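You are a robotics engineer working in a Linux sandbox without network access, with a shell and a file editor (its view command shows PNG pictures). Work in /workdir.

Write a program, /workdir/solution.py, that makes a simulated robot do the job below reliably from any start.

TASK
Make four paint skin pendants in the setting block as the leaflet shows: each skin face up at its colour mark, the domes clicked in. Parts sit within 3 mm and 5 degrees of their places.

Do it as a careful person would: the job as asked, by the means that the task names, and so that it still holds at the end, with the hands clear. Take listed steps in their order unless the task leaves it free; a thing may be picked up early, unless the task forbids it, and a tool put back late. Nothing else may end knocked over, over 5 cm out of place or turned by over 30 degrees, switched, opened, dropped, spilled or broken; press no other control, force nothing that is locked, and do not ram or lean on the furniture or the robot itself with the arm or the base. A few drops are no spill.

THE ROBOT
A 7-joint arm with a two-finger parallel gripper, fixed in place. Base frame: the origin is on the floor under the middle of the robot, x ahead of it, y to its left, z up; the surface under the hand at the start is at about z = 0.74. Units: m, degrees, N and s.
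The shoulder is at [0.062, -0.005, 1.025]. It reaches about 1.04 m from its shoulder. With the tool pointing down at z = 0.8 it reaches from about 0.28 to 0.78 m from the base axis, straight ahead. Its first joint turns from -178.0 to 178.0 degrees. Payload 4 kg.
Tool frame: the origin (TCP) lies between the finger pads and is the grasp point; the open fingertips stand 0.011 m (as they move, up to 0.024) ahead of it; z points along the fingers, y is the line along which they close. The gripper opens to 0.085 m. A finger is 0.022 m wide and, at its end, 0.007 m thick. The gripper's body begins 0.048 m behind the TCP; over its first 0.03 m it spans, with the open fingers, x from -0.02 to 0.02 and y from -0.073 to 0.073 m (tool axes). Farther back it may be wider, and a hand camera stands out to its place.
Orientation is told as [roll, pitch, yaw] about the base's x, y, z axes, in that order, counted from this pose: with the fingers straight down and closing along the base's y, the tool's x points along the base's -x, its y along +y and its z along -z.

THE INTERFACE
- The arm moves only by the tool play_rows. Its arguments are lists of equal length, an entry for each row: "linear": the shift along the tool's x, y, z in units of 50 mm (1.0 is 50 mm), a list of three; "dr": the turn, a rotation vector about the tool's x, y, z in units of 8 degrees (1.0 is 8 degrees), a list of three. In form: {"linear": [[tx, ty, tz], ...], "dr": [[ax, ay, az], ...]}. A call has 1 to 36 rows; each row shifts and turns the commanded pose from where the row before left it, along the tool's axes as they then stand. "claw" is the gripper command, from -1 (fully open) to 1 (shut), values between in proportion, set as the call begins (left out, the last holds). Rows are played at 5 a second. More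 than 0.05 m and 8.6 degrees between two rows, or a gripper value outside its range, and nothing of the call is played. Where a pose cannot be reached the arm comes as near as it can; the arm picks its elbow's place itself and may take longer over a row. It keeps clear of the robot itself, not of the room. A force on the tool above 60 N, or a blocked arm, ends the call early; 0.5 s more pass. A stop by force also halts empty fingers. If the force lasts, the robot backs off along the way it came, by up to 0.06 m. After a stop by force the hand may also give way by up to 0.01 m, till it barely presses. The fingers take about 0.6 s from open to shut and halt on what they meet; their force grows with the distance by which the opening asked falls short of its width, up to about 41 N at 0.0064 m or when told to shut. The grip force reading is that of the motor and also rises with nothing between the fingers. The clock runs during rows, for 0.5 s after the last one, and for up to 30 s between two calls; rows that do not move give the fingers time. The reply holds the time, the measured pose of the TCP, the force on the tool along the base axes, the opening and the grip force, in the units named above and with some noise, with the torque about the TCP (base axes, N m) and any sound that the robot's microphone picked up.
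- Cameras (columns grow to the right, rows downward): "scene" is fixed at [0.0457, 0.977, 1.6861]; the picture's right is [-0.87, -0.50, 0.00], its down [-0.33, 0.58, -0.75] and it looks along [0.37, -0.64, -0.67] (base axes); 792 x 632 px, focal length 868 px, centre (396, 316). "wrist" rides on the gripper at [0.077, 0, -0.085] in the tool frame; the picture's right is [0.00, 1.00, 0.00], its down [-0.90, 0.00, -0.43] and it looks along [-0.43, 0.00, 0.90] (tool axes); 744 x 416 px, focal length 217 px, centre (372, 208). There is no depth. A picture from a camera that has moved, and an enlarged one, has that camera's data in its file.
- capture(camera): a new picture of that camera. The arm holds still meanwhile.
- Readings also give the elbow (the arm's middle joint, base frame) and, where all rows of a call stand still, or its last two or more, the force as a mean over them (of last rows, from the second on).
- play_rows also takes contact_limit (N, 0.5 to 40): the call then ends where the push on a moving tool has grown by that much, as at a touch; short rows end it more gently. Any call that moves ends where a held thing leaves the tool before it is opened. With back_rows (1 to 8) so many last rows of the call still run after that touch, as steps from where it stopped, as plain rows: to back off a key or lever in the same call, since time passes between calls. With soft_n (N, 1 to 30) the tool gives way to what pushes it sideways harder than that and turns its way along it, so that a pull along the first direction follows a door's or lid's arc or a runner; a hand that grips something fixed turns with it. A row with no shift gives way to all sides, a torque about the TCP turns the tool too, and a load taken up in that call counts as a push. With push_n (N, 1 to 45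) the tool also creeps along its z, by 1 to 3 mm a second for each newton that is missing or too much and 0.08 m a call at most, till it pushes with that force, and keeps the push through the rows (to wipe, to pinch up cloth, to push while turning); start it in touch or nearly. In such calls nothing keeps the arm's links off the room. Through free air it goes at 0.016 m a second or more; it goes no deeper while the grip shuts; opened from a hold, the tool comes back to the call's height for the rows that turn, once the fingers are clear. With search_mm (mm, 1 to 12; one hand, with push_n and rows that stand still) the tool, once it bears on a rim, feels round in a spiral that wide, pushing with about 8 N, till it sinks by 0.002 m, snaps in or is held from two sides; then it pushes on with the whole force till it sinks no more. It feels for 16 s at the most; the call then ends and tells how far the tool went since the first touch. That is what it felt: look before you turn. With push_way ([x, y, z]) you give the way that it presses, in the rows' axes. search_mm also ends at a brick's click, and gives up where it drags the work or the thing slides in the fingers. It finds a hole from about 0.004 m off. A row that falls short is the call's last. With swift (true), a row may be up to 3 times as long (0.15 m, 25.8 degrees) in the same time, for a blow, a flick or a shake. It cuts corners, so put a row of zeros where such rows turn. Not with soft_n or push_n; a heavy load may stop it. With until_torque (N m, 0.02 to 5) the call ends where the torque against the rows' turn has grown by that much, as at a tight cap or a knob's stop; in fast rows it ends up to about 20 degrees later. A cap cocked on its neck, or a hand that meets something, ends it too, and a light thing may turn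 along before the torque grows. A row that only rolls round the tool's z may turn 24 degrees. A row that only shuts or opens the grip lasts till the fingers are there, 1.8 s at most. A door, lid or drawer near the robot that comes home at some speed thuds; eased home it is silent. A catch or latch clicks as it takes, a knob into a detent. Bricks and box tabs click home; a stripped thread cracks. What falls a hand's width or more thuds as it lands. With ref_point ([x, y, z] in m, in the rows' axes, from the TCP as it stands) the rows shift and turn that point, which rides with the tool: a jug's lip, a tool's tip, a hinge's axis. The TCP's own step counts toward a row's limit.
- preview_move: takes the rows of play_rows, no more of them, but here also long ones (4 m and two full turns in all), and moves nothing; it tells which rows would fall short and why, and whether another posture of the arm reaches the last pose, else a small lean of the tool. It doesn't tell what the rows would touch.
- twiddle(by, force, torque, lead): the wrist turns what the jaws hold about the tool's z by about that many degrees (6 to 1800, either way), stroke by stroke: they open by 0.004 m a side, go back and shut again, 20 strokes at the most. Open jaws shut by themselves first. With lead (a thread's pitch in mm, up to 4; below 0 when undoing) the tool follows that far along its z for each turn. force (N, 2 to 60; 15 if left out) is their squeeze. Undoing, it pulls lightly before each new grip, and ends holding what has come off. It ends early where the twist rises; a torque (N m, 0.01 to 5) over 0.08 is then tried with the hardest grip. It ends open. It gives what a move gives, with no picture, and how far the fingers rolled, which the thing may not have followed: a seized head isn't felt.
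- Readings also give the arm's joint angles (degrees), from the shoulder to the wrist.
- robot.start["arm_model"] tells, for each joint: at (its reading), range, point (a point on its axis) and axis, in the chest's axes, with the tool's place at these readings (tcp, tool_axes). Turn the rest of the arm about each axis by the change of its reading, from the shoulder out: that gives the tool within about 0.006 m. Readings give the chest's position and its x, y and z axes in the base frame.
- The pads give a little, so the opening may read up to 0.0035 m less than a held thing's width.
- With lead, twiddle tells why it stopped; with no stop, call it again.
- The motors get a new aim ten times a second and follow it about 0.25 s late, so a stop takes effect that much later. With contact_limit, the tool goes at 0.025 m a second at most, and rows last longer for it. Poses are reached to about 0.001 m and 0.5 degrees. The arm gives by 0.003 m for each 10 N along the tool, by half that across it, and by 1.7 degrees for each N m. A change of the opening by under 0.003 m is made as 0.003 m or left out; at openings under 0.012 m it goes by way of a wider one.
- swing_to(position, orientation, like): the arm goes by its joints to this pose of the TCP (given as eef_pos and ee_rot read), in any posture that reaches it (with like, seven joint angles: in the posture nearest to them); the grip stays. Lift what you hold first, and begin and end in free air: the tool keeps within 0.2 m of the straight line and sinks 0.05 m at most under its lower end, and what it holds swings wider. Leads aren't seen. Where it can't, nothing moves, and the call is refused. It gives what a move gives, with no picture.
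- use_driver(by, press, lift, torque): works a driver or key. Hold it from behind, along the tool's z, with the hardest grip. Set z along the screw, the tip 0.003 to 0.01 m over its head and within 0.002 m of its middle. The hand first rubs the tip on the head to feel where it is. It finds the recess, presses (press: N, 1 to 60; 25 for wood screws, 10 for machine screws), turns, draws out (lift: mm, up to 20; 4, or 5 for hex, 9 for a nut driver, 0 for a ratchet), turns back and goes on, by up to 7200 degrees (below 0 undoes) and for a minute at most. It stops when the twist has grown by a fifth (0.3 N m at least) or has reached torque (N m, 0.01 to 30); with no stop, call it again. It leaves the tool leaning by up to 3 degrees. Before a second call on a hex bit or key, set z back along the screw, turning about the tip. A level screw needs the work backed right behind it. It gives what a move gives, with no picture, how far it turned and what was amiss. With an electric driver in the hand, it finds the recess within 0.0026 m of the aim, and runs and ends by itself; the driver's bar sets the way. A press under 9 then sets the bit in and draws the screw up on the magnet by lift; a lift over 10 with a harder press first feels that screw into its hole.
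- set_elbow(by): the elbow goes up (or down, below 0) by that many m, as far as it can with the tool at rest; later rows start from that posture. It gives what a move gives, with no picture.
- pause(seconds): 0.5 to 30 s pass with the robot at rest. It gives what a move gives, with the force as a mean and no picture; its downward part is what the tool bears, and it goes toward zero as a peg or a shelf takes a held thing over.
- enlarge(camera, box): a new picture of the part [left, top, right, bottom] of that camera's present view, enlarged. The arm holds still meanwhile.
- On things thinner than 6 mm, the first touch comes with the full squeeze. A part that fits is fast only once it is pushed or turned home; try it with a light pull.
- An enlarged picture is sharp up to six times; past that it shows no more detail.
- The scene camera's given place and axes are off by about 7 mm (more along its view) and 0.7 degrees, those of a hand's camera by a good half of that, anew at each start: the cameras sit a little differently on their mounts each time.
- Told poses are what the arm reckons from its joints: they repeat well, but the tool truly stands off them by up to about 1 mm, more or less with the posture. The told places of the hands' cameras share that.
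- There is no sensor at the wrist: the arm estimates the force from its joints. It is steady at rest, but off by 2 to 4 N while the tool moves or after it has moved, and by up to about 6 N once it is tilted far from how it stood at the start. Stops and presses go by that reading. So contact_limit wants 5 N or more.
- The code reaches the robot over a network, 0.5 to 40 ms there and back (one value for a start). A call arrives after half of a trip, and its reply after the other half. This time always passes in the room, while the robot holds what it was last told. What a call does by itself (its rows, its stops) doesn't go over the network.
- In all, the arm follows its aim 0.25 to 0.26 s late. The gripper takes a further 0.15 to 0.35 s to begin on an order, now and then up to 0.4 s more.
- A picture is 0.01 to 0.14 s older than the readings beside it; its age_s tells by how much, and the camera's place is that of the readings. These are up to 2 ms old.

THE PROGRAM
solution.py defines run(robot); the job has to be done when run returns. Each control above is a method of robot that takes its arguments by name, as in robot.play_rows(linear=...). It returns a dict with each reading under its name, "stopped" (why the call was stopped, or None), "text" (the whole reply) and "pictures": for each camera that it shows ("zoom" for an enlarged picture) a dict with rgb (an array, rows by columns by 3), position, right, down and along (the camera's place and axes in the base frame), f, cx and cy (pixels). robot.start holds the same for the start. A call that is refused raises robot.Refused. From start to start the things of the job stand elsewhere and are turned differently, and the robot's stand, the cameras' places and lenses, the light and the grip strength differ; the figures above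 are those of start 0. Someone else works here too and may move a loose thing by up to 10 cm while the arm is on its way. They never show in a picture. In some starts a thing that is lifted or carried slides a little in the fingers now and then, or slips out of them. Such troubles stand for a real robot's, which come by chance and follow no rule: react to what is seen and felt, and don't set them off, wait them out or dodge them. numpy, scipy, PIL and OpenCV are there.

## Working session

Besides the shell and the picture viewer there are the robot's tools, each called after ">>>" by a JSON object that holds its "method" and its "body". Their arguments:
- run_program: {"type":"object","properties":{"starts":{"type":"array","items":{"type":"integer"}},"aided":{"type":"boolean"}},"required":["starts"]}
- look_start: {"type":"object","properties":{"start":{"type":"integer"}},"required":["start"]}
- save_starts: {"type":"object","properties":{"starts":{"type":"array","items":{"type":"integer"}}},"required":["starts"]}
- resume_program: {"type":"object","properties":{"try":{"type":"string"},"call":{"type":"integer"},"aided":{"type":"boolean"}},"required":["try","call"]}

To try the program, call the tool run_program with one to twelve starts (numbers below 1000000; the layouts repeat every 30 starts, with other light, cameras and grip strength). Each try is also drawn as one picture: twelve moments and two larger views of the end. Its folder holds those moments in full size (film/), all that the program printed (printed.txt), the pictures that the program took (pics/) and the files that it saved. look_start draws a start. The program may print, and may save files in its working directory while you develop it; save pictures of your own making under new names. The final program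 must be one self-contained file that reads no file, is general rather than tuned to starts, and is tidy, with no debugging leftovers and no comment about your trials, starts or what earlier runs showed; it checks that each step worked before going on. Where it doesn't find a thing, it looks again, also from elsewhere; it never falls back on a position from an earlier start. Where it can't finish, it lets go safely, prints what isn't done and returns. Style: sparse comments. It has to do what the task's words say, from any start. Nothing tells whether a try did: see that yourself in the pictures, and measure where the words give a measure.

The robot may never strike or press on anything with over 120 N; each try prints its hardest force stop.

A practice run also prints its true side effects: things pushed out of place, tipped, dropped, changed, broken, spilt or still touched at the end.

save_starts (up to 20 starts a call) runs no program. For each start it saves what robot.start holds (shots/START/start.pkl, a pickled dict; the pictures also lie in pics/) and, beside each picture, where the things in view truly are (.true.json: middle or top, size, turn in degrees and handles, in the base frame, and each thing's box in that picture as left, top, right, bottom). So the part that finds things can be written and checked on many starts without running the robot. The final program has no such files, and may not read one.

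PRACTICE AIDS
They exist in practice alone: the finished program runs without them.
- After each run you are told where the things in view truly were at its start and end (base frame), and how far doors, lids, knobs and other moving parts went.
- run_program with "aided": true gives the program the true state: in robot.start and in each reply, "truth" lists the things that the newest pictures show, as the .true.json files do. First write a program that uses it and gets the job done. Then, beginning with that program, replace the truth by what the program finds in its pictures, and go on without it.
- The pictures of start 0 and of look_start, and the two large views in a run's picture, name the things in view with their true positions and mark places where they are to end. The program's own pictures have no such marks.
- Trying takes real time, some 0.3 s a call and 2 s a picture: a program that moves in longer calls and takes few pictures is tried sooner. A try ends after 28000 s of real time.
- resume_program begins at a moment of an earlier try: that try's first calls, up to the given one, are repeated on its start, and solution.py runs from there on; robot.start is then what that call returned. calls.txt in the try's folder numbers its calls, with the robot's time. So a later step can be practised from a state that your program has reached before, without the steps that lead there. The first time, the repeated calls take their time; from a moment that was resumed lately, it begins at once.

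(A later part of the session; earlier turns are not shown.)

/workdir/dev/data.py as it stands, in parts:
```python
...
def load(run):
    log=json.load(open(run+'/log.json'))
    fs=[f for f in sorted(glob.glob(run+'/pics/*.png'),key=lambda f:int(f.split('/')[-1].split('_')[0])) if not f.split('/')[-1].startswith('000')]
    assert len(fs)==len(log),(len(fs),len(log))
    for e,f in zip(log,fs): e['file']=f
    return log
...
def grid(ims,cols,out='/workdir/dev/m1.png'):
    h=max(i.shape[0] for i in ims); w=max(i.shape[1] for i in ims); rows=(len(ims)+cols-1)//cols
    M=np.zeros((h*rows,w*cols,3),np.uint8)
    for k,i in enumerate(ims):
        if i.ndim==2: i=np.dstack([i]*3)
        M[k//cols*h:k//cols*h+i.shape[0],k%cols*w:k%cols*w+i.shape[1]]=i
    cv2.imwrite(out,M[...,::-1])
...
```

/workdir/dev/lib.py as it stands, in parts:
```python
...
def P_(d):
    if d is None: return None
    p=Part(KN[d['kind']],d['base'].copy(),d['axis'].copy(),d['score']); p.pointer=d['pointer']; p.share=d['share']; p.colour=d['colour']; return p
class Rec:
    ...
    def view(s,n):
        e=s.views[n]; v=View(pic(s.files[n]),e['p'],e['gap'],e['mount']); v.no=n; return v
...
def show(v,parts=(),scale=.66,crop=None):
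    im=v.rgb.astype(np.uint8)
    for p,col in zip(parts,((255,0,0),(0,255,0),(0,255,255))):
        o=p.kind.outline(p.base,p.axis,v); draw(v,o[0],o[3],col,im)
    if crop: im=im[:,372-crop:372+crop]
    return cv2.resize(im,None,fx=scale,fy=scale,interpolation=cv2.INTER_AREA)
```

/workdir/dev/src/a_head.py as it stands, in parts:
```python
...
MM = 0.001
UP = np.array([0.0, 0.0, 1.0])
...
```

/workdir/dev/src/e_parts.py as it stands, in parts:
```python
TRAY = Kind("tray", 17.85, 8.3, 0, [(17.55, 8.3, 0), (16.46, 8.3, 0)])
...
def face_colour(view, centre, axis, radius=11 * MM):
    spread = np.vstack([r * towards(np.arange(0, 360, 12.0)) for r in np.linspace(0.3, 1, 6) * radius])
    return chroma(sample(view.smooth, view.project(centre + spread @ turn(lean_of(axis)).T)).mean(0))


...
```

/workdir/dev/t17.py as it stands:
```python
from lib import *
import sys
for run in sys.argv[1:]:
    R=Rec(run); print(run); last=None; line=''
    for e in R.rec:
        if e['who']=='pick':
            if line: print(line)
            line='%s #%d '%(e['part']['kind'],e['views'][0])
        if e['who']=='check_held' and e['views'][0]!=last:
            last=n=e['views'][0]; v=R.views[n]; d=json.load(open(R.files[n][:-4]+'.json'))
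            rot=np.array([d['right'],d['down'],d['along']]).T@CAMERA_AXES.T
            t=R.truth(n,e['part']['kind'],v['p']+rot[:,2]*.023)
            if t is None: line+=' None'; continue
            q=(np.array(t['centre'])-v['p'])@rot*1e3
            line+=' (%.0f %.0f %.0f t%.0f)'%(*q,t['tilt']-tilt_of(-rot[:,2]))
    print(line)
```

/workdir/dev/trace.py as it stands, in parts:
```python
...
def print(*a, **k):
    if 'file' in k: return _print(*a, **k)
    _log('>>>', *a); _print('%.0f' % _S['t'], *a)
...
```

```bash
cd /workdir/runs; awk '$1>605 && $1<645' 015_start0/trace.txt | cut -c1-150; echo; awk '$1>240 && $1<275' 015_start38/trace.txt | cut -c1-170; echo;  awk '$1>455 && $1<570' 015_start38/trace.txt | grep -v "see_block\|take_step\|look_for" | cut -c1-170; cd ../dev; python t17.py 015_start38 | cut -c1-150
```

```text
 607.3 #552 see_block True nest 1 [646.3 234.4 763.3] yaw -178.6
 607.3 #553   bring tray [646.7 234.5 763.4] tilt 0.0 sc 0.76 sh 0.91  d [0.4 0.1 0. ] dt 0.0
 607.3 #554   check_held dome [646.6 194.2 798.1] tilt 0.2 sc 0.48 sh 0.87  d [-0.  0.  0.] dt 0.1
 607.3 #554   check_held dome [646.7 189.6 793.7] tilt 4.2 sc 0.55 sh 0.69  d [ 0.1 -4.6 -4.3] dt 4.4
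 609.6 #557   check_held dome [658.2 194.9 810. ] tilt 0.1 sc 0.52 sh 0.87  d [-0.  -0.1 -0.3] dt 0.1
 609.6 #557   check_held dome [658.7 187.2 802.8] tilt 6.5 sc 0.61 sh 0.78  d [ 0.4 -7.8 -7.4] dt 6.7
 611.8 #560   check_held dome [671.3 194.6 822.1] tilt 0.0 sc 0.49 sh 0.91  d [-0.1  0.  -0.1] dt 0.1
 611.8 #560   check_held dome [671.7 188.8 816.8] tilt 11.4 sc 0.57 sh 0.72  d [ 0.3 -5.7 -5.3] dt 11.5
 611.8 #560 check_held base [-5.9  0.1 32. ] axis [-11.5   0. ] gap 30.0 
 611.8 #560 bring seat [646.7 234.5 769.4]
 618.9 #562    ! stopped in row 24:  [645.8 246.7 800.1] [0.3, 0.9, 0.6] 0.03
 619.9 #563 let_go at [646.4 234.7 770. ] spin 68 lean 11.7
 622.4 #565 take_step =========== 1 [4, 3, 2, 2]
 630.7 #569    ! stopped in row 12:  [646.2 234.7 809.2] [0.2, 1.8, 1.1] 0.0
 635.5 #575 see_block True nest 1 [646.2 234.5 763.6] yaw -178.6
 642.6 #584   review tray [646.7 236.2 766.5] tilt 10.3 sc 0.62 sh 0.60  d [0.5 1.7 2.9] dt 10.3
 642.6 #584 review loop -0.6
 642.6 #584 askew dome [645.9 241.1 771.5] tilt 7.6 sc 0.56 sh 0.70 
 642.6 #584 >>> Pendant 2, click: the dome sits askew.
 642.6 #584 take_step =========== 1 [4, 2, 2, 2]
 642.6 #584 plan_grip dome lean 8 slant 0 spin -83 h 4.2

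 243.8 #240 identify [569.2 496.4] -> tray [568.5 497.3 749.8] tilt 0.1 sc 0.79 sh 0.91 ptr 167.0
 243.8 #240 plan_grip tray lean 0 slant 0 spin 120 h 4.2
 251.3 #244   pick tray [568.6 496.9 748.8] tilt 0.1 sc 0.79 sh 0.91 ptr 167.0 d [ 0.1 -0.3  0.1] dt 0.1
 257.8 #248    ! stopped in row 4: the held thing left the tool; the commanded pose is now the measured one  [569.  496.1 824.7] [0.1, -0.9, 0.4] 0.032
 257.8 #248 >>> Pendant 3, tray: a tray slipped from the fingers.
 271.6 #261 identify [570.2 496.4] -> tray [569.9 496.5 749.7] tilt 0.3 sc 0.78 sh 0.92 ptr 168.7
 271.6 #261 look_for 9 parts 1 spots
 271.6 #261 take_step =========== 2 [1, 1, 0, 0]
 271.6 #261 plan_grip tray lean 0 slant 0 spin 105 h 4.2

 459.1 #428   pick skin [621.1 -57.4 759.5] tilt 0.2 sc 0.64 sh 1.00 hue 24 0.60 d [ 0.1  0.2 -0.1] dt 0.2
 465.6 #434   check_held skin [621.2 -57.  803.9] tilt 0.5 sc 0.68 sh 0.86 hue 24 0.60 d [0.1 0.  0.1] dt 0.3
 465.6 #434   check_held skin [620.9 -57.  803.5] tilt 1.3 sc 0.70 sh 0.93 hue 24 0.60 d [-0.2  0.  -0.3] dt 1.2
 465.6 #434 check_held base [ 0.  -0.  21.2] axis [0.2 0.4] gap 28.9 
 466.7 #435    ! stopped in row 3: the held thing left the tool; the commanded pose is now the measured one  [600.7   5.7 825.1] [-0.4, -1.5, -0.1] 0.0258
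 466.7 #435 >>> Pendant 3, skin: a skin slipped from the fingers.
 477.3 #448 identify [609.2 -31.6] -> skin [609.7 -32.2 749.6] tilt 0.2 sc 0.51 sh 1.00 hue 24 0.59
 477.3 #448 plan_grip skin lean 0 slant 0 spin -50 h 0.1
 482.9 #452   pick skin [609.5 -32.1 748.7] tilt 0.0 sc 0.62 sh 1.00 hue 24 0.59 d [-0.2  0.1  0. ] dt 0.0
 491.9 #458   check_held skin [608.9 -30.4 801.4] tilt 0.1 sc 0.56 sh 0.85 hue 24 0.59 d [-0.2  0.8 -0. ] dt 0.1
 491.9 #458   check_held skin [610.4 -32.8 804.4] tilt 2.7 sc 0.66 sh 0.86 hue 24 0.59 d [ 1.2 -1.6  2.9] dt 2.7
 493.7 #461   check_held skin [599.6 -38.1 813.1] tilt 0.3 sc 0.53 sh 0.85 hue 24 0.59 d [-0.2  0.8 -0.1] dt 0.3
 493.7 #461   check_held skin [601.  -40.4 816. ] tilt 2.8 sc 0.59 sh 0.89 hue 24 0.59 d [ 1.2 -1.6  2.8] dt 2.7
 493.7 #461 check_held base [-1.2 -0.3 24.4] axis [0.3 0.2] gap 29.2 
 494.9 #462    ! stopped in row 2: the held thing left the tool; the commanded pose is now the measured one  [592.7  -6.5 835.8] [0.8, -2.2, -0.5] 0.0258
 494.9 #462 >>> Pendant 3, skin: a skin slipped from the fingers.
 505.7 #475 identify [598.7 -26.1] -> skin [598.8 -26.3 749.6] tilt 0.1 sc 0.51 sh 0.98 hue 23 0.60
 505.7 #475 plan_grip skin lean 0 slant 0 spin -88 h 0.1
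 512.9 #479   pick skin [598.6 -26.  748.7] tilt 0.1 sc 0.67 sh 1.00 hue 23 0.60 d [-0.2  0.3  0. ] dt 0.1
 519.7 #482 let_go at [600.2 -26.  748.7] spin -88 lean 0.3
 523.7 #484 >>> Pendant 3, skin: the fingers missed a skin.
 536.4 #497 identify [598.7 -26.1] -> skin [599.2 -26.  749.4] tilt 0.2 sc 0.50 sh 0.98 hue 24 0.59
 536.4 #497 plan_grip skin lean 0 slant 0 spin -0 h -2.0
 541.4 #501   pick skin [549.9  -3.  759.5] tilt 0.0 sc 0.57 sh 0.93 hue 141 0.38 d [ 0.1 -0.1 -0. ] dt 0.0
 548.6 #507   check_held skin [550.2  -3.5 803.4] tilt 0.2 sc 0.58 sh 0.91 hue 141 0.38 d [-0.3 -0.2 -0.1] dt 0.2
 548.6 #507   check_held skin [551.4  -3.4 805.1] tilt 1.6 sc 0.64 sh 0.88 hue 141 0.38 d [ 1.  -0.1  1.6] dt 1.6
 548.6 #507 check_held base [ 0.1  0.2 21.7] axis [-0.1 -0.1] gap 28.9 
 551.3 #511   bring tray [639.  122.1 764.2] tilt 0.0 sc 0.76 sh 0.86  d [ 0.7  0.4 -0. ] dt 0.0
 551.3 #512   check_held skin [601.9 104.8 803.2] tilt 0.0 sc 0.57 sh 0.86 hue 154 0.19 d [-0.4 -0.2  0. ] dt 0.3
 551.3 #512   check_held skin [601.7 104.9 803. ] tilt 1.1 sc 0.64 sh 0.93 hue 154 0.19 d [-0.6 -0.1 -0.1] dt 1.3
 551.3 #512 check_held base [-0.4  0.2 21.6] axis [ 0.2 -0.2] gap 28.9 
 551.3 #512 bring seat [639.  122.1 767.4]
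 556.8 #514    ! stopped in row 18:  [639.7 122.5 797.5] [0.0, -0.5, 1.1] 0.0289
 557.8 #515 let_go at [639.5 122.2 775.9] spin 13 lean 0.1
 569.9 #530   review tray [639.3 122.2 764.6] tilt 0.4 sc 0.79 sh 0.93  d [0.8 0.3 0.2] dt 0.4
 569.9 #530 review loop 0.0
 569.9 #530 askew None
 569.9 #530 plan_grip dome lean 0 slant 0 spin -1 h 3.4
015_start38
tray #162  (5 -0 23 t-0) (5 -1 23 t1)
tray #203  (4 -1 22 t-0) (5 -1 22 t1)
tray #244 
tray #265  (5 -1 22 t-0) (5 -2 22 t0)
tray #306  (3 -1 25 t-4)
tray #330  (5 -1 21 t-0) (5 -0 22 t1)
skin #362  (0 -1 21 t2) (0 -1 21 t2)
skin #395  (0 -1 21 t1) (-0 -0 20 t1)
skin #428  (-0 -1 20 t1)
skin #452  (-1 0 23 t2) (-1 -1 22 t2)
skin #479 
skin #501  (-0 -0 20 t1) (0 -1 21 t1)
dome #534  (1 -0 19 t1) (0 -1 19 t1)
dome #566  (0 -1 20 t0) (0 -0 20 t0)
dome #598  (2 -1 22 t31)
dome #622  (0 -0 20 t1) (-0 -1 20 t1)
```

```bash
cd /workdir/dev; cat > t18.py <<'E'
from lib import *
ims=[]
for run in ('015_start0','015_start38'):
    R=Rec(run); E=np.array(pickle.load(open(R.run+'/rec.pkl','rb'))['err']); print('err sd',E[:,1:].std(0),'mean',E[:,1:].mean(0),'max',abs(E[:,1:]).max(0), 'lag1',[round(np.corrcoef(E[1:,k],E[:-1,k])[0,1],2) for k in range(1,7)])
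    es=[e for e in R.rec if e['who']=='review']
    for e in es[4:]:
        t=P_(e['result']); V=[R.view(k) for k in e['views']]
        c=[face_colour(v,t.base+TRAY.wall*UP,UP,8*MM) for v in V]
        print(e['views'][-1],' '.join('%4.0f %.2f |'%(np.angle(x,deg=True),abs(x)) for x in c))
    e=es[-1]
    for k in e['views']: ims.append(show(R.view(k),[P_(e['result'])],.8,240))
grid(ims,3)
E
python t18.py; grep -h calibrate ../runs/015*/trace.txt
```

```text
err sd [1.6  1.03 0.62 0.13 0.16 0.29] mean [-0.   -0.03 -0.    0.02 -0.02 -0.04] max [9.73 8.2  3.   0.3  0.5  0.99] lag1 [np.float64(-0.45), np.float64(-0.42), np.float64(-0.31), np.float64(0.22), np.float64(0.48), np.float64(0.75)]
394  -27 0.42 |  -27 0.40 |  -26 0.26 |
430 -147 0.41 | -145 0.45 | -148 0.18 |
466   24 0.61 |   23 0.58 |   21 0.25 |
505  130 0.37 |  128 0.34 |  123 0.12 |
584 -149 0.33 | -146 0.37 | -149 0.16 |
788  -26 0.35 |  -25 0.35 |  -25 0.21 |
800 -146 0.34 | -147 0.35 | -146 0.15 |
812   22 0.52 |   21 0.50 |   23 0.20 |
824  125 0.29 |  124 0.27 |  119 0.10 |
err sd [0.93 0.76 0.64 0.13 0.12 0.18] mean [ 0.01 -0.01 -0.01 -0.04 -0.04  0.04] max [5.66 4.2  3.1  0.44 0.4  0.65] lag1 [np.float64(-0.33), np.float64(-0.28), np.float64(-0.15), np.float64(0.38), np.float64(0.37), np.float64(0.46)]
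391  -39 0.43 |  -39 0.41 |  -40 0.22 |
424 -144 0.48 | -144 0.47 | -144 0.22 |
530  140 0.35 |  140 0.34 |  144 0.22 |
664  -38 0.36 |  -41 0.33 |  -50 0.11 |
  26.0 #23 calibrate [ 0.4 -2.3  3.4] [0.  0.2 0. ] [ 616.7  240.4  764.1 -178.6] hues [ -34.4 -149.7   23.3  134.2]
  17.5 #17 calibrate [-3.3  1.9  1.3] [-0.5  0.   0.4] [594.7 197.4 765.2 -64.4] hues [ -60.  -151.9   26.3  142.5]
```

```bash
cd /workdir/dev; python - <<'E'
from lib import *
E=np.array(pickle.load(open('/workdir/runs/015_start0/rec.pkl','rb'))['err'])
for e in E[38:85]: print('%d'%e[0],e[1:4].round(1),e[4:].round(2))
E
grep "!" ../runs/015_start0/trace.txt | head -3 | cut -c1-100
cat > ../solution.py <<'E'
import numpy as np
def run(robot):
    s=robot.start; print(s['eef_pos'],s['finger_gap'],s['contact_force'])
    def go(dz,n=1,**k):
        r=robot.play_rows(linear=[[0,0,dz/50/n]]*n,dr=[[0,0,0]]*n,**k); print(dz,k,r['eef_pos'],r['contact_force'],r['finger_gap'],r['grasp_force'],(r['stopped'] or '')[:20]); return r
    go(24,4)
    for k in range(7):
        r=go(1.5)
    robot.enlarge(camera='wrist',box=[279,200,465,304])
    go(0,claw=1-2*(0.0293-0.0035)/0.085)
    robot.enlarge(camera='wrist',box=[279,200,465,304])
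    go(-20,4)
    robot.enlarge(camera='wrist',box=[279,200,465,304])
E
```

```text
118 [-0.1  1.  -0.1] [ 0.02  0.1  -0.23]
121 [ 0.5 -0.2  1.3] [ 0.1  -0.02 -0.2 ]
124 [-0.1 -0.2 -0.2] [ 0.3  -0.01  0.01]
127 [ 0.6  1.  -0.3] [ 0.16 -0.16  0.09]
130 [-0.5 -1.3 -0. ] [0.12 0.08 0.03]
133 [-0.5 -0.1 -0.6] [-0.11 -0.09 -0.17]
136 [ 0.3 -0.2 -0.3] [0.13 0.06 0.1 ]
139 [ 0.   0.3 -0. ] [ 0.01 -0.2  -0.28]
142 [-0.1 -0.3 -0. ] [ 0.12 -0.08 -0.16]
145 [-0.5  0.1 -0. ] [-0.11 -0.09 -0.1 ]
148 [0.5 0.1 0.1] [ 0.14 -0.02 -0.06]
151 [ 0.5 -0.3  0.3] [ 0.28  0.   -0.05]
154 [-1.2  1.4  0.6] [ 0.19 -0.12  0.14]
158 [ 0.3 -0.7 -0.5] [0.02 0.11 0.17]
164 [ 0.5 -0.7 -0.4] [0.02 0.11 0.17]
167 [ 0.4  0.3 -0.4] [-0.03 -0.05  0.13]
172 [0.5 0.2 0. ] [ 0.17 -0.1   0.02]
177 [ 0.6  0.4 -0.1] [-0.15 -0.16 -0.07]
180 [ 0.6  0.5 -0.1] [-0.15 -0.16 -0.06]
183 [0.1 0.  0.2] [ 0.05 -0.09 -0.01]
186 [-0.2 -0.2  0.2] [-0.1  -0.02  0.09]
189 [-0.   0.1  0.1] [0.04 0.14 0.04]
192 [ 0.1 -0.1  0.3] [ 0.1   0.2  -0.13]
195 [-0.2 -0.  -0.1] [ 0.13 -0.05 -0.01]
199 [ 0.  -0.2  1. ] [-0.04 -0.09  0.1 ]
205 [ 0.  -0.   0.3] [-0.04 -0.09  0.1 ]
208 [-0.6  0.2 -0.2] [0.01 0.02 0.01]
213 [0.5 0.6 0. ] [0.02 0.02 0.02]
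218 [ 0.2 -0.7  0.4] [ 0.09  0.04 -0.22]
221 [ 0.1 -0.2  0.4] [ 0.09  0.04 -0.17]
224 [-0.7 -0.4 -0.4] [ 0.09  0.05 -0.04]
227 [-0.6  0.1 -0.7] [-0.07 -0.12  0.  ]
230 [ 0.1  0.4 -0.1] [ 0.12 -0.16 -0.21]
233 [ 0.3 -0.   0.6] [ 0.14 -0.   -0.06]
236 [-0.2 -0.1 -0.4] [ 0.02 -0.22  0.1 ]
240 [0.1 0.5 0.1] [ 0.18  0.08 -0.07]
246 [ 0.4 -0.  -0.3] [ 0.18  0.08 -0.07]
254 [ 0.2  0.8 -0.1] [ 0.18  0.26 -0.15]
257 [-0.1 -0.3  0.2] [-0.07 -0.07 -0.19]
260 [-0.6  0.6  0.2] [0.17 0.1  0.23]
264 [ 0.2 -0.4 -0.3] [0.  0.  0.2]
270 [-0.1  0.1 -0.3] [-0.12  0.07  0.2 ]
273 [-0.1  0.4 -1.1] [-0.06  0.17  0.12]
278 [0.1 0.1 0. ] [-0.02  0.2   0.16]
283 [ 0.5 -0.3  0.3] [ 0.    0.   -0.09]
286 [0.3 0.5 0.4] [ 0.    0.   -0.01]
289 [-0.  -0.8 -0.1] [ 0.08  0.05 -0.02]
 176.2 #171    ! stopped in row 22:  [704.3 236.6 790. ] [-1.8, 0.3, 2.3] 0.0357
 223.0 #212    ! stopped in row 21:  [646.7 235.8 790.9] [-1.4, 1.2, 0.4] 0.0357
 265.5 #249    ! stopped in row 16:  [589.8 376.2 775.6] [-1.4, 1.8, 2.2] 0.0353
```

>>> {"method": "resume_program", "body": {"try": "015_start38", "call": 479}}

```text
start 38: the program ran to its end; ended at 523 s after 13 calls; force stops 0; side effects: pd skin orange is still touched; picture: runs/016_start38/film.png
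truly, at the start (base frame, m): setting block middle [0.593, 0.198, 0.753], turned -64.0 degrees; pendant tray middle [0.529, 0.371, 0.752], turned -111.0 degrees; pink paint skin disc middle [0.614, 0.005, 0.76], turned -84.0 degrees; pendant tray middle [0.564, 0.499, 0.754], turned 77.0 degrees; blue paint skin disc middle [0.557, -0.064, 0.76], turned -84.0 degrees; pendant tray middle [0.608, 0.387, 0.754], turned -43.0 degrees; orange paint skin disc middle [0.621, -0.057, 0.76], turned -84.0 degrees; pendant tray middle [0.692, 0.489, 0.75], turned -70.0 degrees; green paint skin disc middle [0.55, -0.002, 0.76], turned -84.0 degrees; clear dome middle [0.563, -0.127, 0.755], turned -84.0 degrees; clear dome middle [0.629, -0.216, 0.753], turned -171.0 degrees; clear dome middle [0.665, -0.127, 0.755], turned -149.0 degrees; clear dome middle [0.682, -0.178, 0.753], turned 86.0 degrees; pendant tray board middle [0.607, 0.447, 0.744], turned -90.0 degrees
truly, at the end (base frame, m): setting block middle [0.593, 0.198, 0.753], turned -64.0 degrees; pendant tray middle [0.567, 0.281, 0.769], turned -65.0 degrees; pink paint skin disc middle [0.564, 0.279, 0.768], turned -61.0 degrees; pendant tray middle [0.618, 0.177, 0.769], turned -65.0 degrees; blue paint skin disc middle [0.59, 0.227, 0.768], turned -52.0 degrees; pendant tray middle [0.593, 0.23, 0.769], turned -64.0 degrees; orange paint skin disc middle [0.6, -0.025, 0.764], turned -58.0 degrees; pendant tray middle [0.643, 0.125, 0.769], turned -64.0 degrees; green paint skin disc middle [0.555, -0.002, 0.76], turned -85.0 degrees; clear dome middle [0.566, -0.126, 0.755], turned -85.0 degrees; clear dome middle [0.63, -0.217, 0.753], turned -172.0 degrees; clear dome middle [0.668, -0.129, 0.755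], turned -151.0 degrees; clear dome middle [0.683, -0.179, 0.753], turned 87.0 degrees; paint skin board middle [0.598, -0.088, 0.749], turned -85.0 degrees; pair of blue shorts middle [0.883, -0.234, 0.773], its own corners (two of the hem, then the upper outer ends) [[0.929, -0.244, 0.741], [0.92, -0.115, 0.741], [0.816, -0.116, 0.746], [0.79, -0.264, 0.742]], the middle of its top edge [0.863, -0.158, 0.741], 18% lying open; pendant leaflet middle [0.883, 0.196, 0.873], turned -104.0 degrees
[0.5987, -0.0264, 0.8007] 0.0408 [-0.4, 0.2, 0.1]
24 {} [0.5988, -0.0265, 0.776] [0.1, -0.6, 0.7] 0.0408 0.2 
1.5 {} [0.599, -0.0266, 0.7748] [0.2, -0.5, 0.7] 0.0408 0.1 
1.5 {} [0.5988, -0.0267, 0.7736] [-0.3, -0.5, 0.9] 0.0408 0.2 
1.5 {} [0.5987, -0.0266, 0.7715] [-0.5, -0.7, 0.8] 0.0408 0.1 
1.5 {} [0.5989, -0.0265, 0.7714] [-1.9, -2.0, 2.8] 0.0411 1.0 
1.5 {} [0.5989, -0.0265, 0.7714] [-2.4, -1.5, 6.1] 0.0411 0.6 
1.5 {} [0.599, -0.0266, 0.7714] [-3.2, -1.3, 8.5] 0.0411 1.3 
1.5 {} [0.6015, -0.0267, 0.7715] [-0.3, -2.2, 8.8] 0.0411 1.4 
0 {'claw': 0.39294117647058824} [0.6009, -0.0267, 0.7728] [-0.9, -1.8, 12.9] 0.0289 19.3 
-20 {} [0.5993, -0.026, 0.7862] [0.6, -1.0, 0.0] 0.0289 18.6
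```

```bash
cd /workdir/dev; ls; cat build.sh; cat trace.py; wc -l src/*.py; cat src/a_head.py src/b_arm.py src/c_view.py
```

```text
base.py
build.sh
calib.py
calib2.py
collect.py
data.py
ed.py
last.sh
lib.py
m1.png
m2.png
meas0.py
mont.py
mounts.pkl
mounts2.pkl
src
src_v1
t0.py
t1.py
t10.py
t11.py
t12.py
t13.py
t14.py
t15.py
t16.py
t17.py
t18.py
t2.py
t3.py
t4.py
t5.py
t6.py
t7.py
t8.py
t9.py
t_mount.py
trace.py
#!/bin/sh
cd /workdir/dev; cat src/*.py $@ > /workdir/solution.py; python -m pyflakes /workdir/solution.py 2>/dev/null; python -c "import ast;ast.parse(open('/workdir/solution.py').read())"; wc -l /workdir/solution.py


# ---- development tracing
import time as _time, functools as _ft, pickle as _pk, traceback as _tb
np.set_printoptions(precision=1, suppress=True, linewidth=200)
_S = dict(t=0.0, n=0, truth=None, rec=[], views={})
_F = open('trace.txt', 'w')
def _d(p):
    if p is None: return 'None'
    return '%s %s tilt %.1f sc %.2f sh %.2f %s' % (p.kind.name, p.base * 1e3, tilt_of(p.axis), p.score, p.share,
        ('ptr %.1f' % heading(p.pointer)) if p.pointer is not None else ('hue %.0f %.2f' % (np.angle(p.colour, deg=True), abs(p.colour)) if p.kind is SKIN else ''))
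def _pd(p): return p and dict(kind=p.kind.name, base=p.base, axis=p.axis, pointer=p.pointer, score=p.score, share=p.share, colour=p.colour)
def _log(*a): print('%6.1f #%d' % (_S['t'], _S['n']), *a, file=_F, flush=True)
_print = print
def print(*a, **k):
    if 'file' in k: return _print(*a, **k)
    _log('>>>', *a); _print('%.0f' % _S['t'], *a)
def _wrap(cls, name, after):
    f = getattr(cls, name)
    @_ft.wraps(f)
    def g(self, *a, **k):
        r = f(self, *a, **k); m = after(self, r, *a, **k)
        if m is not None: _log(name, m)
        return r
    setattr(cls, name, g)
class _Robot:
    def __init__(s, r): s.r = r; s.start = r.start; s.Refused = r.Refused
    def __getattr__(s, n):
        f = getattr(s.r, n)
        def g(**k):
            o = f(**k); _S['n'] += 1; _S['t'] = o.get('clock', _S['t'])
            assert _S['n'] < 1500, 'too long'
            if o.get('truth'): _S['truth'] = o['truth']
            t = o['text']
            if o.get('stopped') or 'heard' in t or 'out of reach' in t:
                st = (o.get('stopped') or '')
                _log('   !', st[:18] if 'changed by as much' in st else st[:200], [l[:110] for l in t.split('\n') if 'heard' in l or 'out of reach' in l] or '', np.array(o['eef_pos']) * 1e3, o['contact_force'], o['finger_gap'])
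            return o
        return g
def _view(s, r, picture, tool_pos, gap, mount):
    s.no = _S['n']; _S['views'][s.no] = dict(p=tool_pos, gap=gap, mount=mount, truth=_S['truth'], t=_S['t'])
_wrap(View, '__init__', _view)
_locate = locate
def locate(part, views, span, rises=(0,), axes=None):
    r = _locate(part, views, span, rises, axes)
    who = _tb.extract_stack(limit=2)[0].name
    _S['rec'].append(dict(who=who, part=_pd(part), views=[v.no for v in views], span=span, rises=rises, axes=axes, result=_pd(r)))
    _log('  ' + who, _d(r), 'd', (r.base - part.base) * 1e3, 'dt %.1f' % np.degrees(np.arccos(min(1, r.axis @ part.axis))))
    return r
def _ident(s, r, spot, *a):
    _S['rec'].append(dict(who='identify', spot=spot, n=_S['n'], result=_pd(r)))
    return '%s -> %s' % (spot[:2] * 1e3, _d(r))
_wrap(Eyes, 'identify', _ident)
_wrap(Bench, 'find_block', lambda s, r: s.block_pose() * (1e3, 1e3, 1e3, 1))
_wrap(Bench, 'calibrate', lambda s, r: '%s %s %s hues %s' % (s.eyes.mount[:3] * 1e3, np.degrees(s.eyes.mount[3:]), s.block_pose() * (1e3, 1e3, 1e3, 1), np.angle(s.hues, deg=True)))
def _survey(s, r):
    im = s.map.rgb.copy(); im[s.overhangs > 0] = im[s.overhangs > 0] * .6 + (100, 0, 0)
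    for b in s.boards: im[np.abs(b.outside(s.map.points)) < .0012] = (0, 255, 0)
    for p in s.spots: im[np.abs(np.linalg.norm((s.map.points - p)[..., :2], axis=2) - .024) < .001] = (255, 255, 0)
    cv2.imwrite('map.png', np.clip(im[..., ::-1], 0, 255).astype(np.uint8))
    return '%d spots, boards %s' % (len(s.spots), [(b.size * 1e3).round().tolist() for b in s.boards])
_wrap(Bench, 'survey', _survey)
_wrap(Bench, 'look_for', lambda s, r, way: '%d parts %d spots' % (len(s.parts), len(s.spots)))
_wrap(Bench, 'free_place', lambda s, r, *a: r * 1e3)
_wrap(Hand, 'plan_grip', lambda s, r, part, *a: '%s lean %.0f slant %.0f spin %.0f h %.1f' % (part.kind.name, tilt_of(-r[1][:, 2]), np.degrees(np.arccos(min(1, -r[1][:, 2] @ part.axis))), s.arm.spin_of(*r), 1e3 * (r[0] + tip_ahead(2 * part.kind.radius) * r[1][:, 2] - part.base) @ part.axis))
_wrap(Hand, 'check_held', lambda s, r: 'base %s axis %s gap %.1f %s' % (s.held.base * 1e3, np.degrees(s.held.axis[:2]), s.arm.gap * 1e3, '' if s.held.pointer is None else 'ptr %.1f' % heading(s.held.pointer)))
_let_go = Hand.let_go
def _lg(s, *a):
    if s.held: _log('let_go at', s.in_world().base * 1e3, 'spin %.0f lean %.1f' % (s.arm.spin_of(s.arm.pos, s.arm.rot), tilt_of(-s.arm.rot[:, 2])))
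    return _let_go(s, *a)
Hand.let_go = _lg
_wrap(Bench, 'see_block', lambda s, r, i, *a: '%s nest %d %s yaw %.1f' % (r, i, s.nest(i) * 1e3, s.block.yaw))
_wrap(Job, 'review', lambda s, r, i: 'loop %s' % (None if r[0].pointer is None else '%.1f' % wrap(heading(r[0].pointer) - heading(s.bench.loop_way()))))
_bm = best_matches
def _askew(s, r, kind, tray, views):
    _S['rec'].append(dict(who='askew', kind=kind.name, tray=_pd(tray), views=[v.no for v in views], result=_pd(r)))
    return _d(r)
_wrap(Job, 'askew', _askew)
_wrap(Job, 'drag', lambda s, r, *a: '')
_wrap(Job, 'bring', lambda s, r, *a: 'seat %s' % (r * 1e3))
_rest = Arm.rest
def _r(s):
    if not s.rested:
        a, ar = s.aim, s.aim_rot; _rest(s)
        _S['err'].append(np.r_[_S['n'], (s.pos - a) * 1e3, Rotation.from_matrix(s.rot @ ar.T).as_rotvec(degrees=True)])
Arm.rest = _r; _S['err'] = []
_wrap(Job, 'take_step', lambda s, r, i: '=========== %d %s' % (i, s.stage))
_run = run
def run(robot):
    t = _time.time()
    try: _run(_Robot(robot))
    finally:
        _pk.dump(dict(rec=_S['rec'], views=_S['views'], err=_S['err']), open('rec.pkl', 'wb'))
        print('end, %d calls, real %.0f s' % (_S['n'], _time.time() - t))
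   90 src/a_head.py
  112 src/b_arm.py
  113 src/c_view.py
  117 src/d_models.py
  187 src/e_parts.py
   99 src/f_table.py
   71 src/g_eyes.py
  213 src/h_bench.py
  180 src/i_hand.py
  221 src/j_job.py
 1403 total
"""Makes four paint skin pendants in the setting block: trays, then skins, then domes."""
import copy

import cv2
import numpy as np
from scipy import ndimage
from scipy.spatial.transform import Rotation

MM = 0.001
UP = np.array([0.0, 0.0, 1.0])
TOOL_DOWN = np.diag([-1.0, 1.0, -1.0])
CAMERA_AT = np.array([0.077, 0.0, -0.085])
CAMERA_AXES = np.array([[0.0, -0.9031, -0.4295], [1.0, 0.0, 0.0], [0.0, -0.4295, 0.9031]])
WRIST_BEHIND = 0.3095
WRIST_REACH = 0.722
MAX_SPIN = 150.0
FULL_OPEN = 85 * MM

TABLE_Z = 0.74
BOARD_Z = TABLE_Z + 8.7 * MM
BLOCK_Z = TABLE_Z + 24 * MM
TRAVEL_Z = TABLE_Z + 0.085
NEAR_ZONE = 0.55
STANDPOINTS = ((0.185, 0.03, 0), (0.185, -0.03, 0.08), (0.185, -0.03, -0.08))


class Trouble(Exception):
    """A step did not work."""


class Lost(Trouble):
    """A part has gone astray somewhere along a way."""

    def __init__(self, why, way):
        super().__init__(why)
        self.way = way


def unit(v):
    return v / np.maximum(np.linalg.norm(v, axis=-1, keepdims=True), 1e-12)


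def wrap(degrees):
    return (degrees + 180.0) % 360.0 - 180.0


def turn(vector):
    return Rotation.from_rotvec(vector).as_matrix()


def turn_z(degrees):
    return turn(UP * np.radians(degrees))


def heading(v):
    return np.degrees(np.arctan2(v[1], v[0]))


def towards(degrees):
    a = np.radians(degrees)
    return np.stack([np.cos(a), np.sin(a), np.zeros_like(a)], -1)


def at_height(p, z):
    return np.array([p[0], p[1], z])


def apart(a, b):
    return float(np.hypot(a[0] - b[0], a[1] - b[1]))


def ring_round(p, radius):
    """Points that frame a thing of this radius."""
    ring = p + radius * towards(np.arange(0, 360, 30.0))
    return np.vstack([ring, ring + 10 * MM * UP])


def lean_of(axis):
    """The shortest rotation vector that takes the vertical to this axis."""
    return unit(np.cross(UP, axis)) * np.arccos(np.clip(axis[2], -1, 1))


def tilt_of(axis):
    return np.degrees(np.arccos(np.clip(axis[2], -1, 1)))


def tip_ahead(opening):
    """How far the fingertips stand ahead of the TCP at this opening."""
    return np.sqrt(0.05715 ** 2 - (opening / 2 - 0.0065) ** 2) - 0.033


class Arm:
    """Absolute moves. Spin is the hand's turn from having its camera on the far side."""

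    def __init__(self, robot):
        self.robot = robot
        self.shoulder = np.array(robot.start["chest position"]) + robot.start["arm_model"]["point"][1]
        self.read(robot.start)
        self.aim, self.aim_rot = self.pos, self.rot
        self.opening = None

    def read(self, reply):
        self.pos = np.array(reply["eef_pos"], float)
        self.rot = Rotation.from_euler("xyz", reply["ee_rot"], degrees=True).as_matrix() @ TOOL_DOWN
        self.gap = reply["finger_gap"]
        self.force = np.array(reply["contact_force"], float)
        self.roll_joint = reply["joint angles"][6]
        self.text = reply["text"]
        self.rested = False

    def rest(self):
        """Lets the arm come to rest, and keeps the record of its aim from drifting."""
        if not self.rested:
            self.read(self.robot.pause(seconds=0.5))
            self.rested = True
            error = self.pos - self.aim
            self.aim = self.aim + error * (1 if np.linalg.norm(error) > 1.5 * MM else 0.4)
            if Rotation.from_matrix(self.rot.T @ self.aim_rot).magnitude() > np.radians(1):
                self.aim_rot = self.rot

    def bearing(self, p):
        return heading(p - self.shoulder)

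    def attitude(self, p, spin=0.0, lean=0.0):
        outward = turn(np.array([0.0, -np.radians(lean), 0.0]))
        return turn_z(self.bearing(p)) @ outward @ turn_z(spin + 180) @ TOOL_DOWN

    def spin_of(self, p, rot):
        upright = turn(-lean_of(-rot[:, 2])) @ rot
        return wrap(heading(upright[:, 0]) - self.bearing(p))

    def reaches(self, p, rot):
        stretch = np.linalg.norm(p - WRIST_BEHIND * rot[:, 2] - self.shoulder)
        return 0.3 < stretch < WRIST_REACH and abs(self.spin_of(p, rot)) <= MAX_SPIN

    def plan(self, poses, step):
        """Rows through the poses; the wrist turns the way that keeps it off its end stop."""
        p, rot = self.aim, self.aim_rot
        spin = self.roll_joint + wrap(self.spin_of(p, rot) - self.roll_joint)
        linear, dr = [], []
        for goal, goal_rot in poses:
            goal_spin = self.spin_of(goal, goal_rot)
            p0, lean0, yaw0 = p, lean_of(-rot[:, 2]), spin + self.bearing(p)
            lean1, yaw1 = lean_of(-goal_rot[:, 2]), goal_spin + self.bearing(goal)
            angle = abs(yaw1 - yaw0) + np.degrees(np.linalg.norm(lean1 - lean0))
            count = int(np.ceil(max(np.linalg.norm(goal - p0) / step, angle / 8, 1)))
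            for t in np.arange(1, count + 1) / count:
                q = p0 + t * (goal - p0)
                q_rot = turn(lean0 + t * (lean1 - lean0)) @ turn_z(yaw0 + t * (yaw1 - yaw0) + 180) @ TOOL_DOWN
                linear.append((rot.T @ (q - p) / 0.05).tolist())
                dr.append((Rotation.from_matrix(rot.T @ q_rot).as_rotvec(degrees=True) / 8).tolist())
                p, rot = q, q_rot
            spin = goal_spin
        return linear, dr

    def follow(self, poses, step=0.04, **options):
        """Plays the way through the poses and tells whether it got to the end."""
        linear, dr = self.plan(poses, step)
        for i in range(0, len(linear), 36):
            reply = self.robot.play_rows(linear=linear[i:i + 36], dr=dr[i:i + 36], **options)
            self.read(reply)
            if reply["stopped"] or "out of reach" in self.text:
                self.aim, self.aim_rot = self.pos, self.rot
                return False
        self.aim, self.aim_rot = poses[-1]
        return True

    def move(self, p, rot=None, **options):
        return self.follow([(p, self.aim_rot if rot is None else rot)], **options)

    def travel(self, p, rot, height=TRAVEL_Z):
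        """Up to the given height, across, and down to the pose."""
        poses = []
        if self.aim[2] < height - MM:
            poses += [(at_height(self.aim, height), self.aim_rot)] * 2
        if p[2] < height - MM:
            poses += [(at_height(p, height), rot)] * 2
        return self.follow(poses + [(p, rot)])

    def feel(self, way, step=MM):
        """Goes that way till it touches something, and tells whether it did."""
        start, rot = self.aim, self.aim_rot
        touched = not self.move(start + way, step=step, contact_limit=6)
        if "row's line" in self.text:
            self.aim, self.aim_rot = start + unit(way) * (unit(way) @ (self.pos - start)), rot
        return touched

    def set_opening(self, opening):
        if opening != self.opening:
            claw = float(np.clip(1 - 2 * opening / FULL_OPEN, -1, 1))
            self.read(self.robot.play_rows(linear=[[0, 0, 0]], dr=[[0, 0, 0]], claw=claw))
            self.opening = opening

    def camera_pose(self, eye, lean=0.0):
        """The tool pose that puts the camera at the eye point, leaning out as far as reach demands."""
        for angle in np.arange(lean, 45, 2.0):
            rot = self.attitude(eye, 0.0, angle)
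            p = eye - rot @ CAMERA_AT
            if self.reaches(p, rot):
                return p, rot
        return None


class View:
    """A wrist picture, with the camera's told pose corrected by the mount's error."""

    def __init__(self, picture, tool_pos, gap, mount):
        self.rgb = np.ascontiguousarray(picture["rgb"][..., :3], np.float32)
        self.smooth = cv2.GaussianBlur(self.rgb, (0, 0), 0.8)
        self.f = picture["f"]
        self.centre = np.array([picture["cx"], picture["cy"]])
        axes = np.array([picture["right"], picture["down"], picture["along"]], float).T
        self.told_axes = Rotation.from_matrix(axes).as_matrix()
        self.tool_pos, self.tool_rot, self.gap = tool_pos, self.told_axes @ CAMERA_AXES.T, gap
        self.told_eye = tool_pos + self.tool_rot @ CAMERA_AT
        self.valid = np.ones(self.rgb.shape[:2], np.uint8)
        self.set_mount(mount)

    def set_mount(self, mount):
        self.eye = self.told_eye + self.tool_rot @ mount[:3]
        self.axes = self.told_axes @ turn(mount[3:])

    def project(self, points):
        q = (points - self.eye) @ self.axes
        return self.centre + self.f * q[..., :2] / np.maximum(q[..., 2:], 1e-3)

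    def trace(self, points, tangents):
        """Pixels and unit normals of a curve. Run anticlockwise, its normals point outward."""
        uv = self.project(points)
        along = unit(self.project(points + 1e-4 * tangents) - uv)
        return uv, np.stack([-along[..., 1], along[..., 0]], -1)

    def inside(self, uv, margin=2):
        height, width = self.rgb.shape[:2]
        return ((uv[..., 0] > margin) & (uv[..., 0] < width - margin)
                & (uv[..., 1] > margin) & (uv[..., 1] < height - margin))

    def clear_of_hand(self, uv):
        """Which pixels show neither a finger nor the gripper's body."""
        rays = np.concatenate([(uv - self.centre) / self.f, np.ones_like(uv[..., :1])], -1) @ self.axes.T
        rays, eye = rays @ self.tool_rot, (self.eye - self.tool_pos) @ self.tool_rot
        hit = eye + rays * (tip_ahead(self.gap) - eye[2]) / np.maximum(rays[..., 2:], 1e-3)
        between = (np.abs(hit[..., 1]) < self.gap / 2 - 0.7 * MM) & (hit[..., 0] > -0.035)
        return (hit[..., 0] > 12 * MM) | between

    def matrix(self):
        """Takes directions in the base frame to pixel indices."""
        cx, cy = self.centre - 0.5
        return np.array([[self.f, 0, cx], [0, self.f, cy], [0, 0, 1]]) @ self.axes.T

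    def from_above(self, middle, count, step):
        """The same sight redrawn as a square plan of the level through the middle: x right, y up."""
        plan = copy.copy(self)
        plan.axes, plan.f = np.diag([1.0, -1.0, -1.0]), (self.eye[2] - middle[2]) / step
        plan.centre = count / 2 - (middle - self.eye)[:2] * (1, -1) / step
        warp = self.matrix() @ np.linalg.inv(plan.matrix())
        flags = cv2.INTER_LINEAR | cv2.WARP_INVERSE_MAP
        plan.smooth = cv2.warpPerspective(self.smooth, warp, (count, count), None, flags, cv2.BORDER_REPLICATE)
        plan.valid = cv2.warpPerspective(self.valid, warp, (count, count), None, flags)
        plan.rgb = plan.smooth
        return plan


def sample(image, uv):
    maps = (uv.reshape(-1, uv.shape[-2], 2) - 0.5).astype(np.float32)
    values = cv2.remap(image, maps, None, cv2.INTER_LINEAR, borderMode=cv2.BORDER_REPLICATE)
    return values.reshape(uv.shape[:-1] + image.shape[2:])


def nearest_edges(view, uv, normal, sign, reach):
    """For each point the offset to the best edge along its normal, and that edge's strength.
    Sign 1 wants it brighter behind the normal, -1 darker, 0 takes any change of colour."""
    steps = np.arange(-reach - 1, reach + 1.01, 0.5)
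    profile = sample(view.smooth, uv[:, None] + steps[None, :, None] * normal[:, None])
    slope = profile[:, :-2] - profile[:, 2:]
    steps = steps[1:-1]
    strength = np.where(sign[:, None] == 0, np.sqrt((slope ** 2).mean(-1)), sign[:, None] * slope.mean(-1))
    middle = strength[:, 1:-1]
    peak = (middle >= strength[:, :-2]) & (middle > strength[:, 2:]) & (middle > 0)
    merit = peak * np.sqrt(np.abs(middle)) * np.exp(-(steps[1:-1] / reach) ** 2)
    best = merit.argmax(1) + 1
    rows = np.arange(len(uv))
    a, b, c = (strength[rows, best + k] for k in (-1, 0, 1))
    offset = steps[best] + 0.25 * np.clip((a - c) / np.minimum(a - 2 * b + c, -1e-6), -1, 1)
    return offset, np.where(merit.max(1) > 0, b, 0.0)


def fit_edges(views, outline, x, spread, reaches, faint=2.0):
    """Draws a model onto the pictures' edges. outline(x, view) gives pixels, normals, signs and
    weights; spread tells how far each parameter may stray. Returns the parameters and the share
    of the outline that lies on an edge."""
    start, spread = np.array(x, float), np.asarray(spread, float)
    x, count, share = start.copy(), len(start), 0.0
    for reach in reaches:
        jacobians, offsets, weights, total = [], [], [], 0.0
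        for view in views:
            uv, normal, sign, weight = outline(x, view)
            weight = weight * view.inside(uv)
            offset, strength = nearest_edges(view, uv, normal, sign, reach)
            shifted = [outline(x + 1e-3 * step, view)[0] - uv for step in np.diag(spread)]
            jacobians.append(1e3 * np.einsum("knc,nc->nk", np.array(shifted), normal))
            offsets.append(offset)
            weights.append(weight * (strength > faint))
            total += weight.sum()
        jacobian, offset, weight = np.vstack(jacobians), np.concatenate(offsets), np.concatenate(weights)
        strayed = (x - start) / spread
        step = np.zeros(count)
        for width in np.geomspace(reach, max(reach / 5, 0.6), 5):
            w = weight / (1 + ((offset - jacobian @ step) / width) ** 2) ** 2
            step = np.linalg.solve(jacobian.T @ (w[:, None] * jacobian) + np.eye(count),
                                   jacobian.T @ (w * offset) - strayed)
        x = x + step * spread
        share = (weight * (np.abs(offset - jacobian @ step) < 1.2)).sum() / max(total, 1e-6)
    return x, share
```

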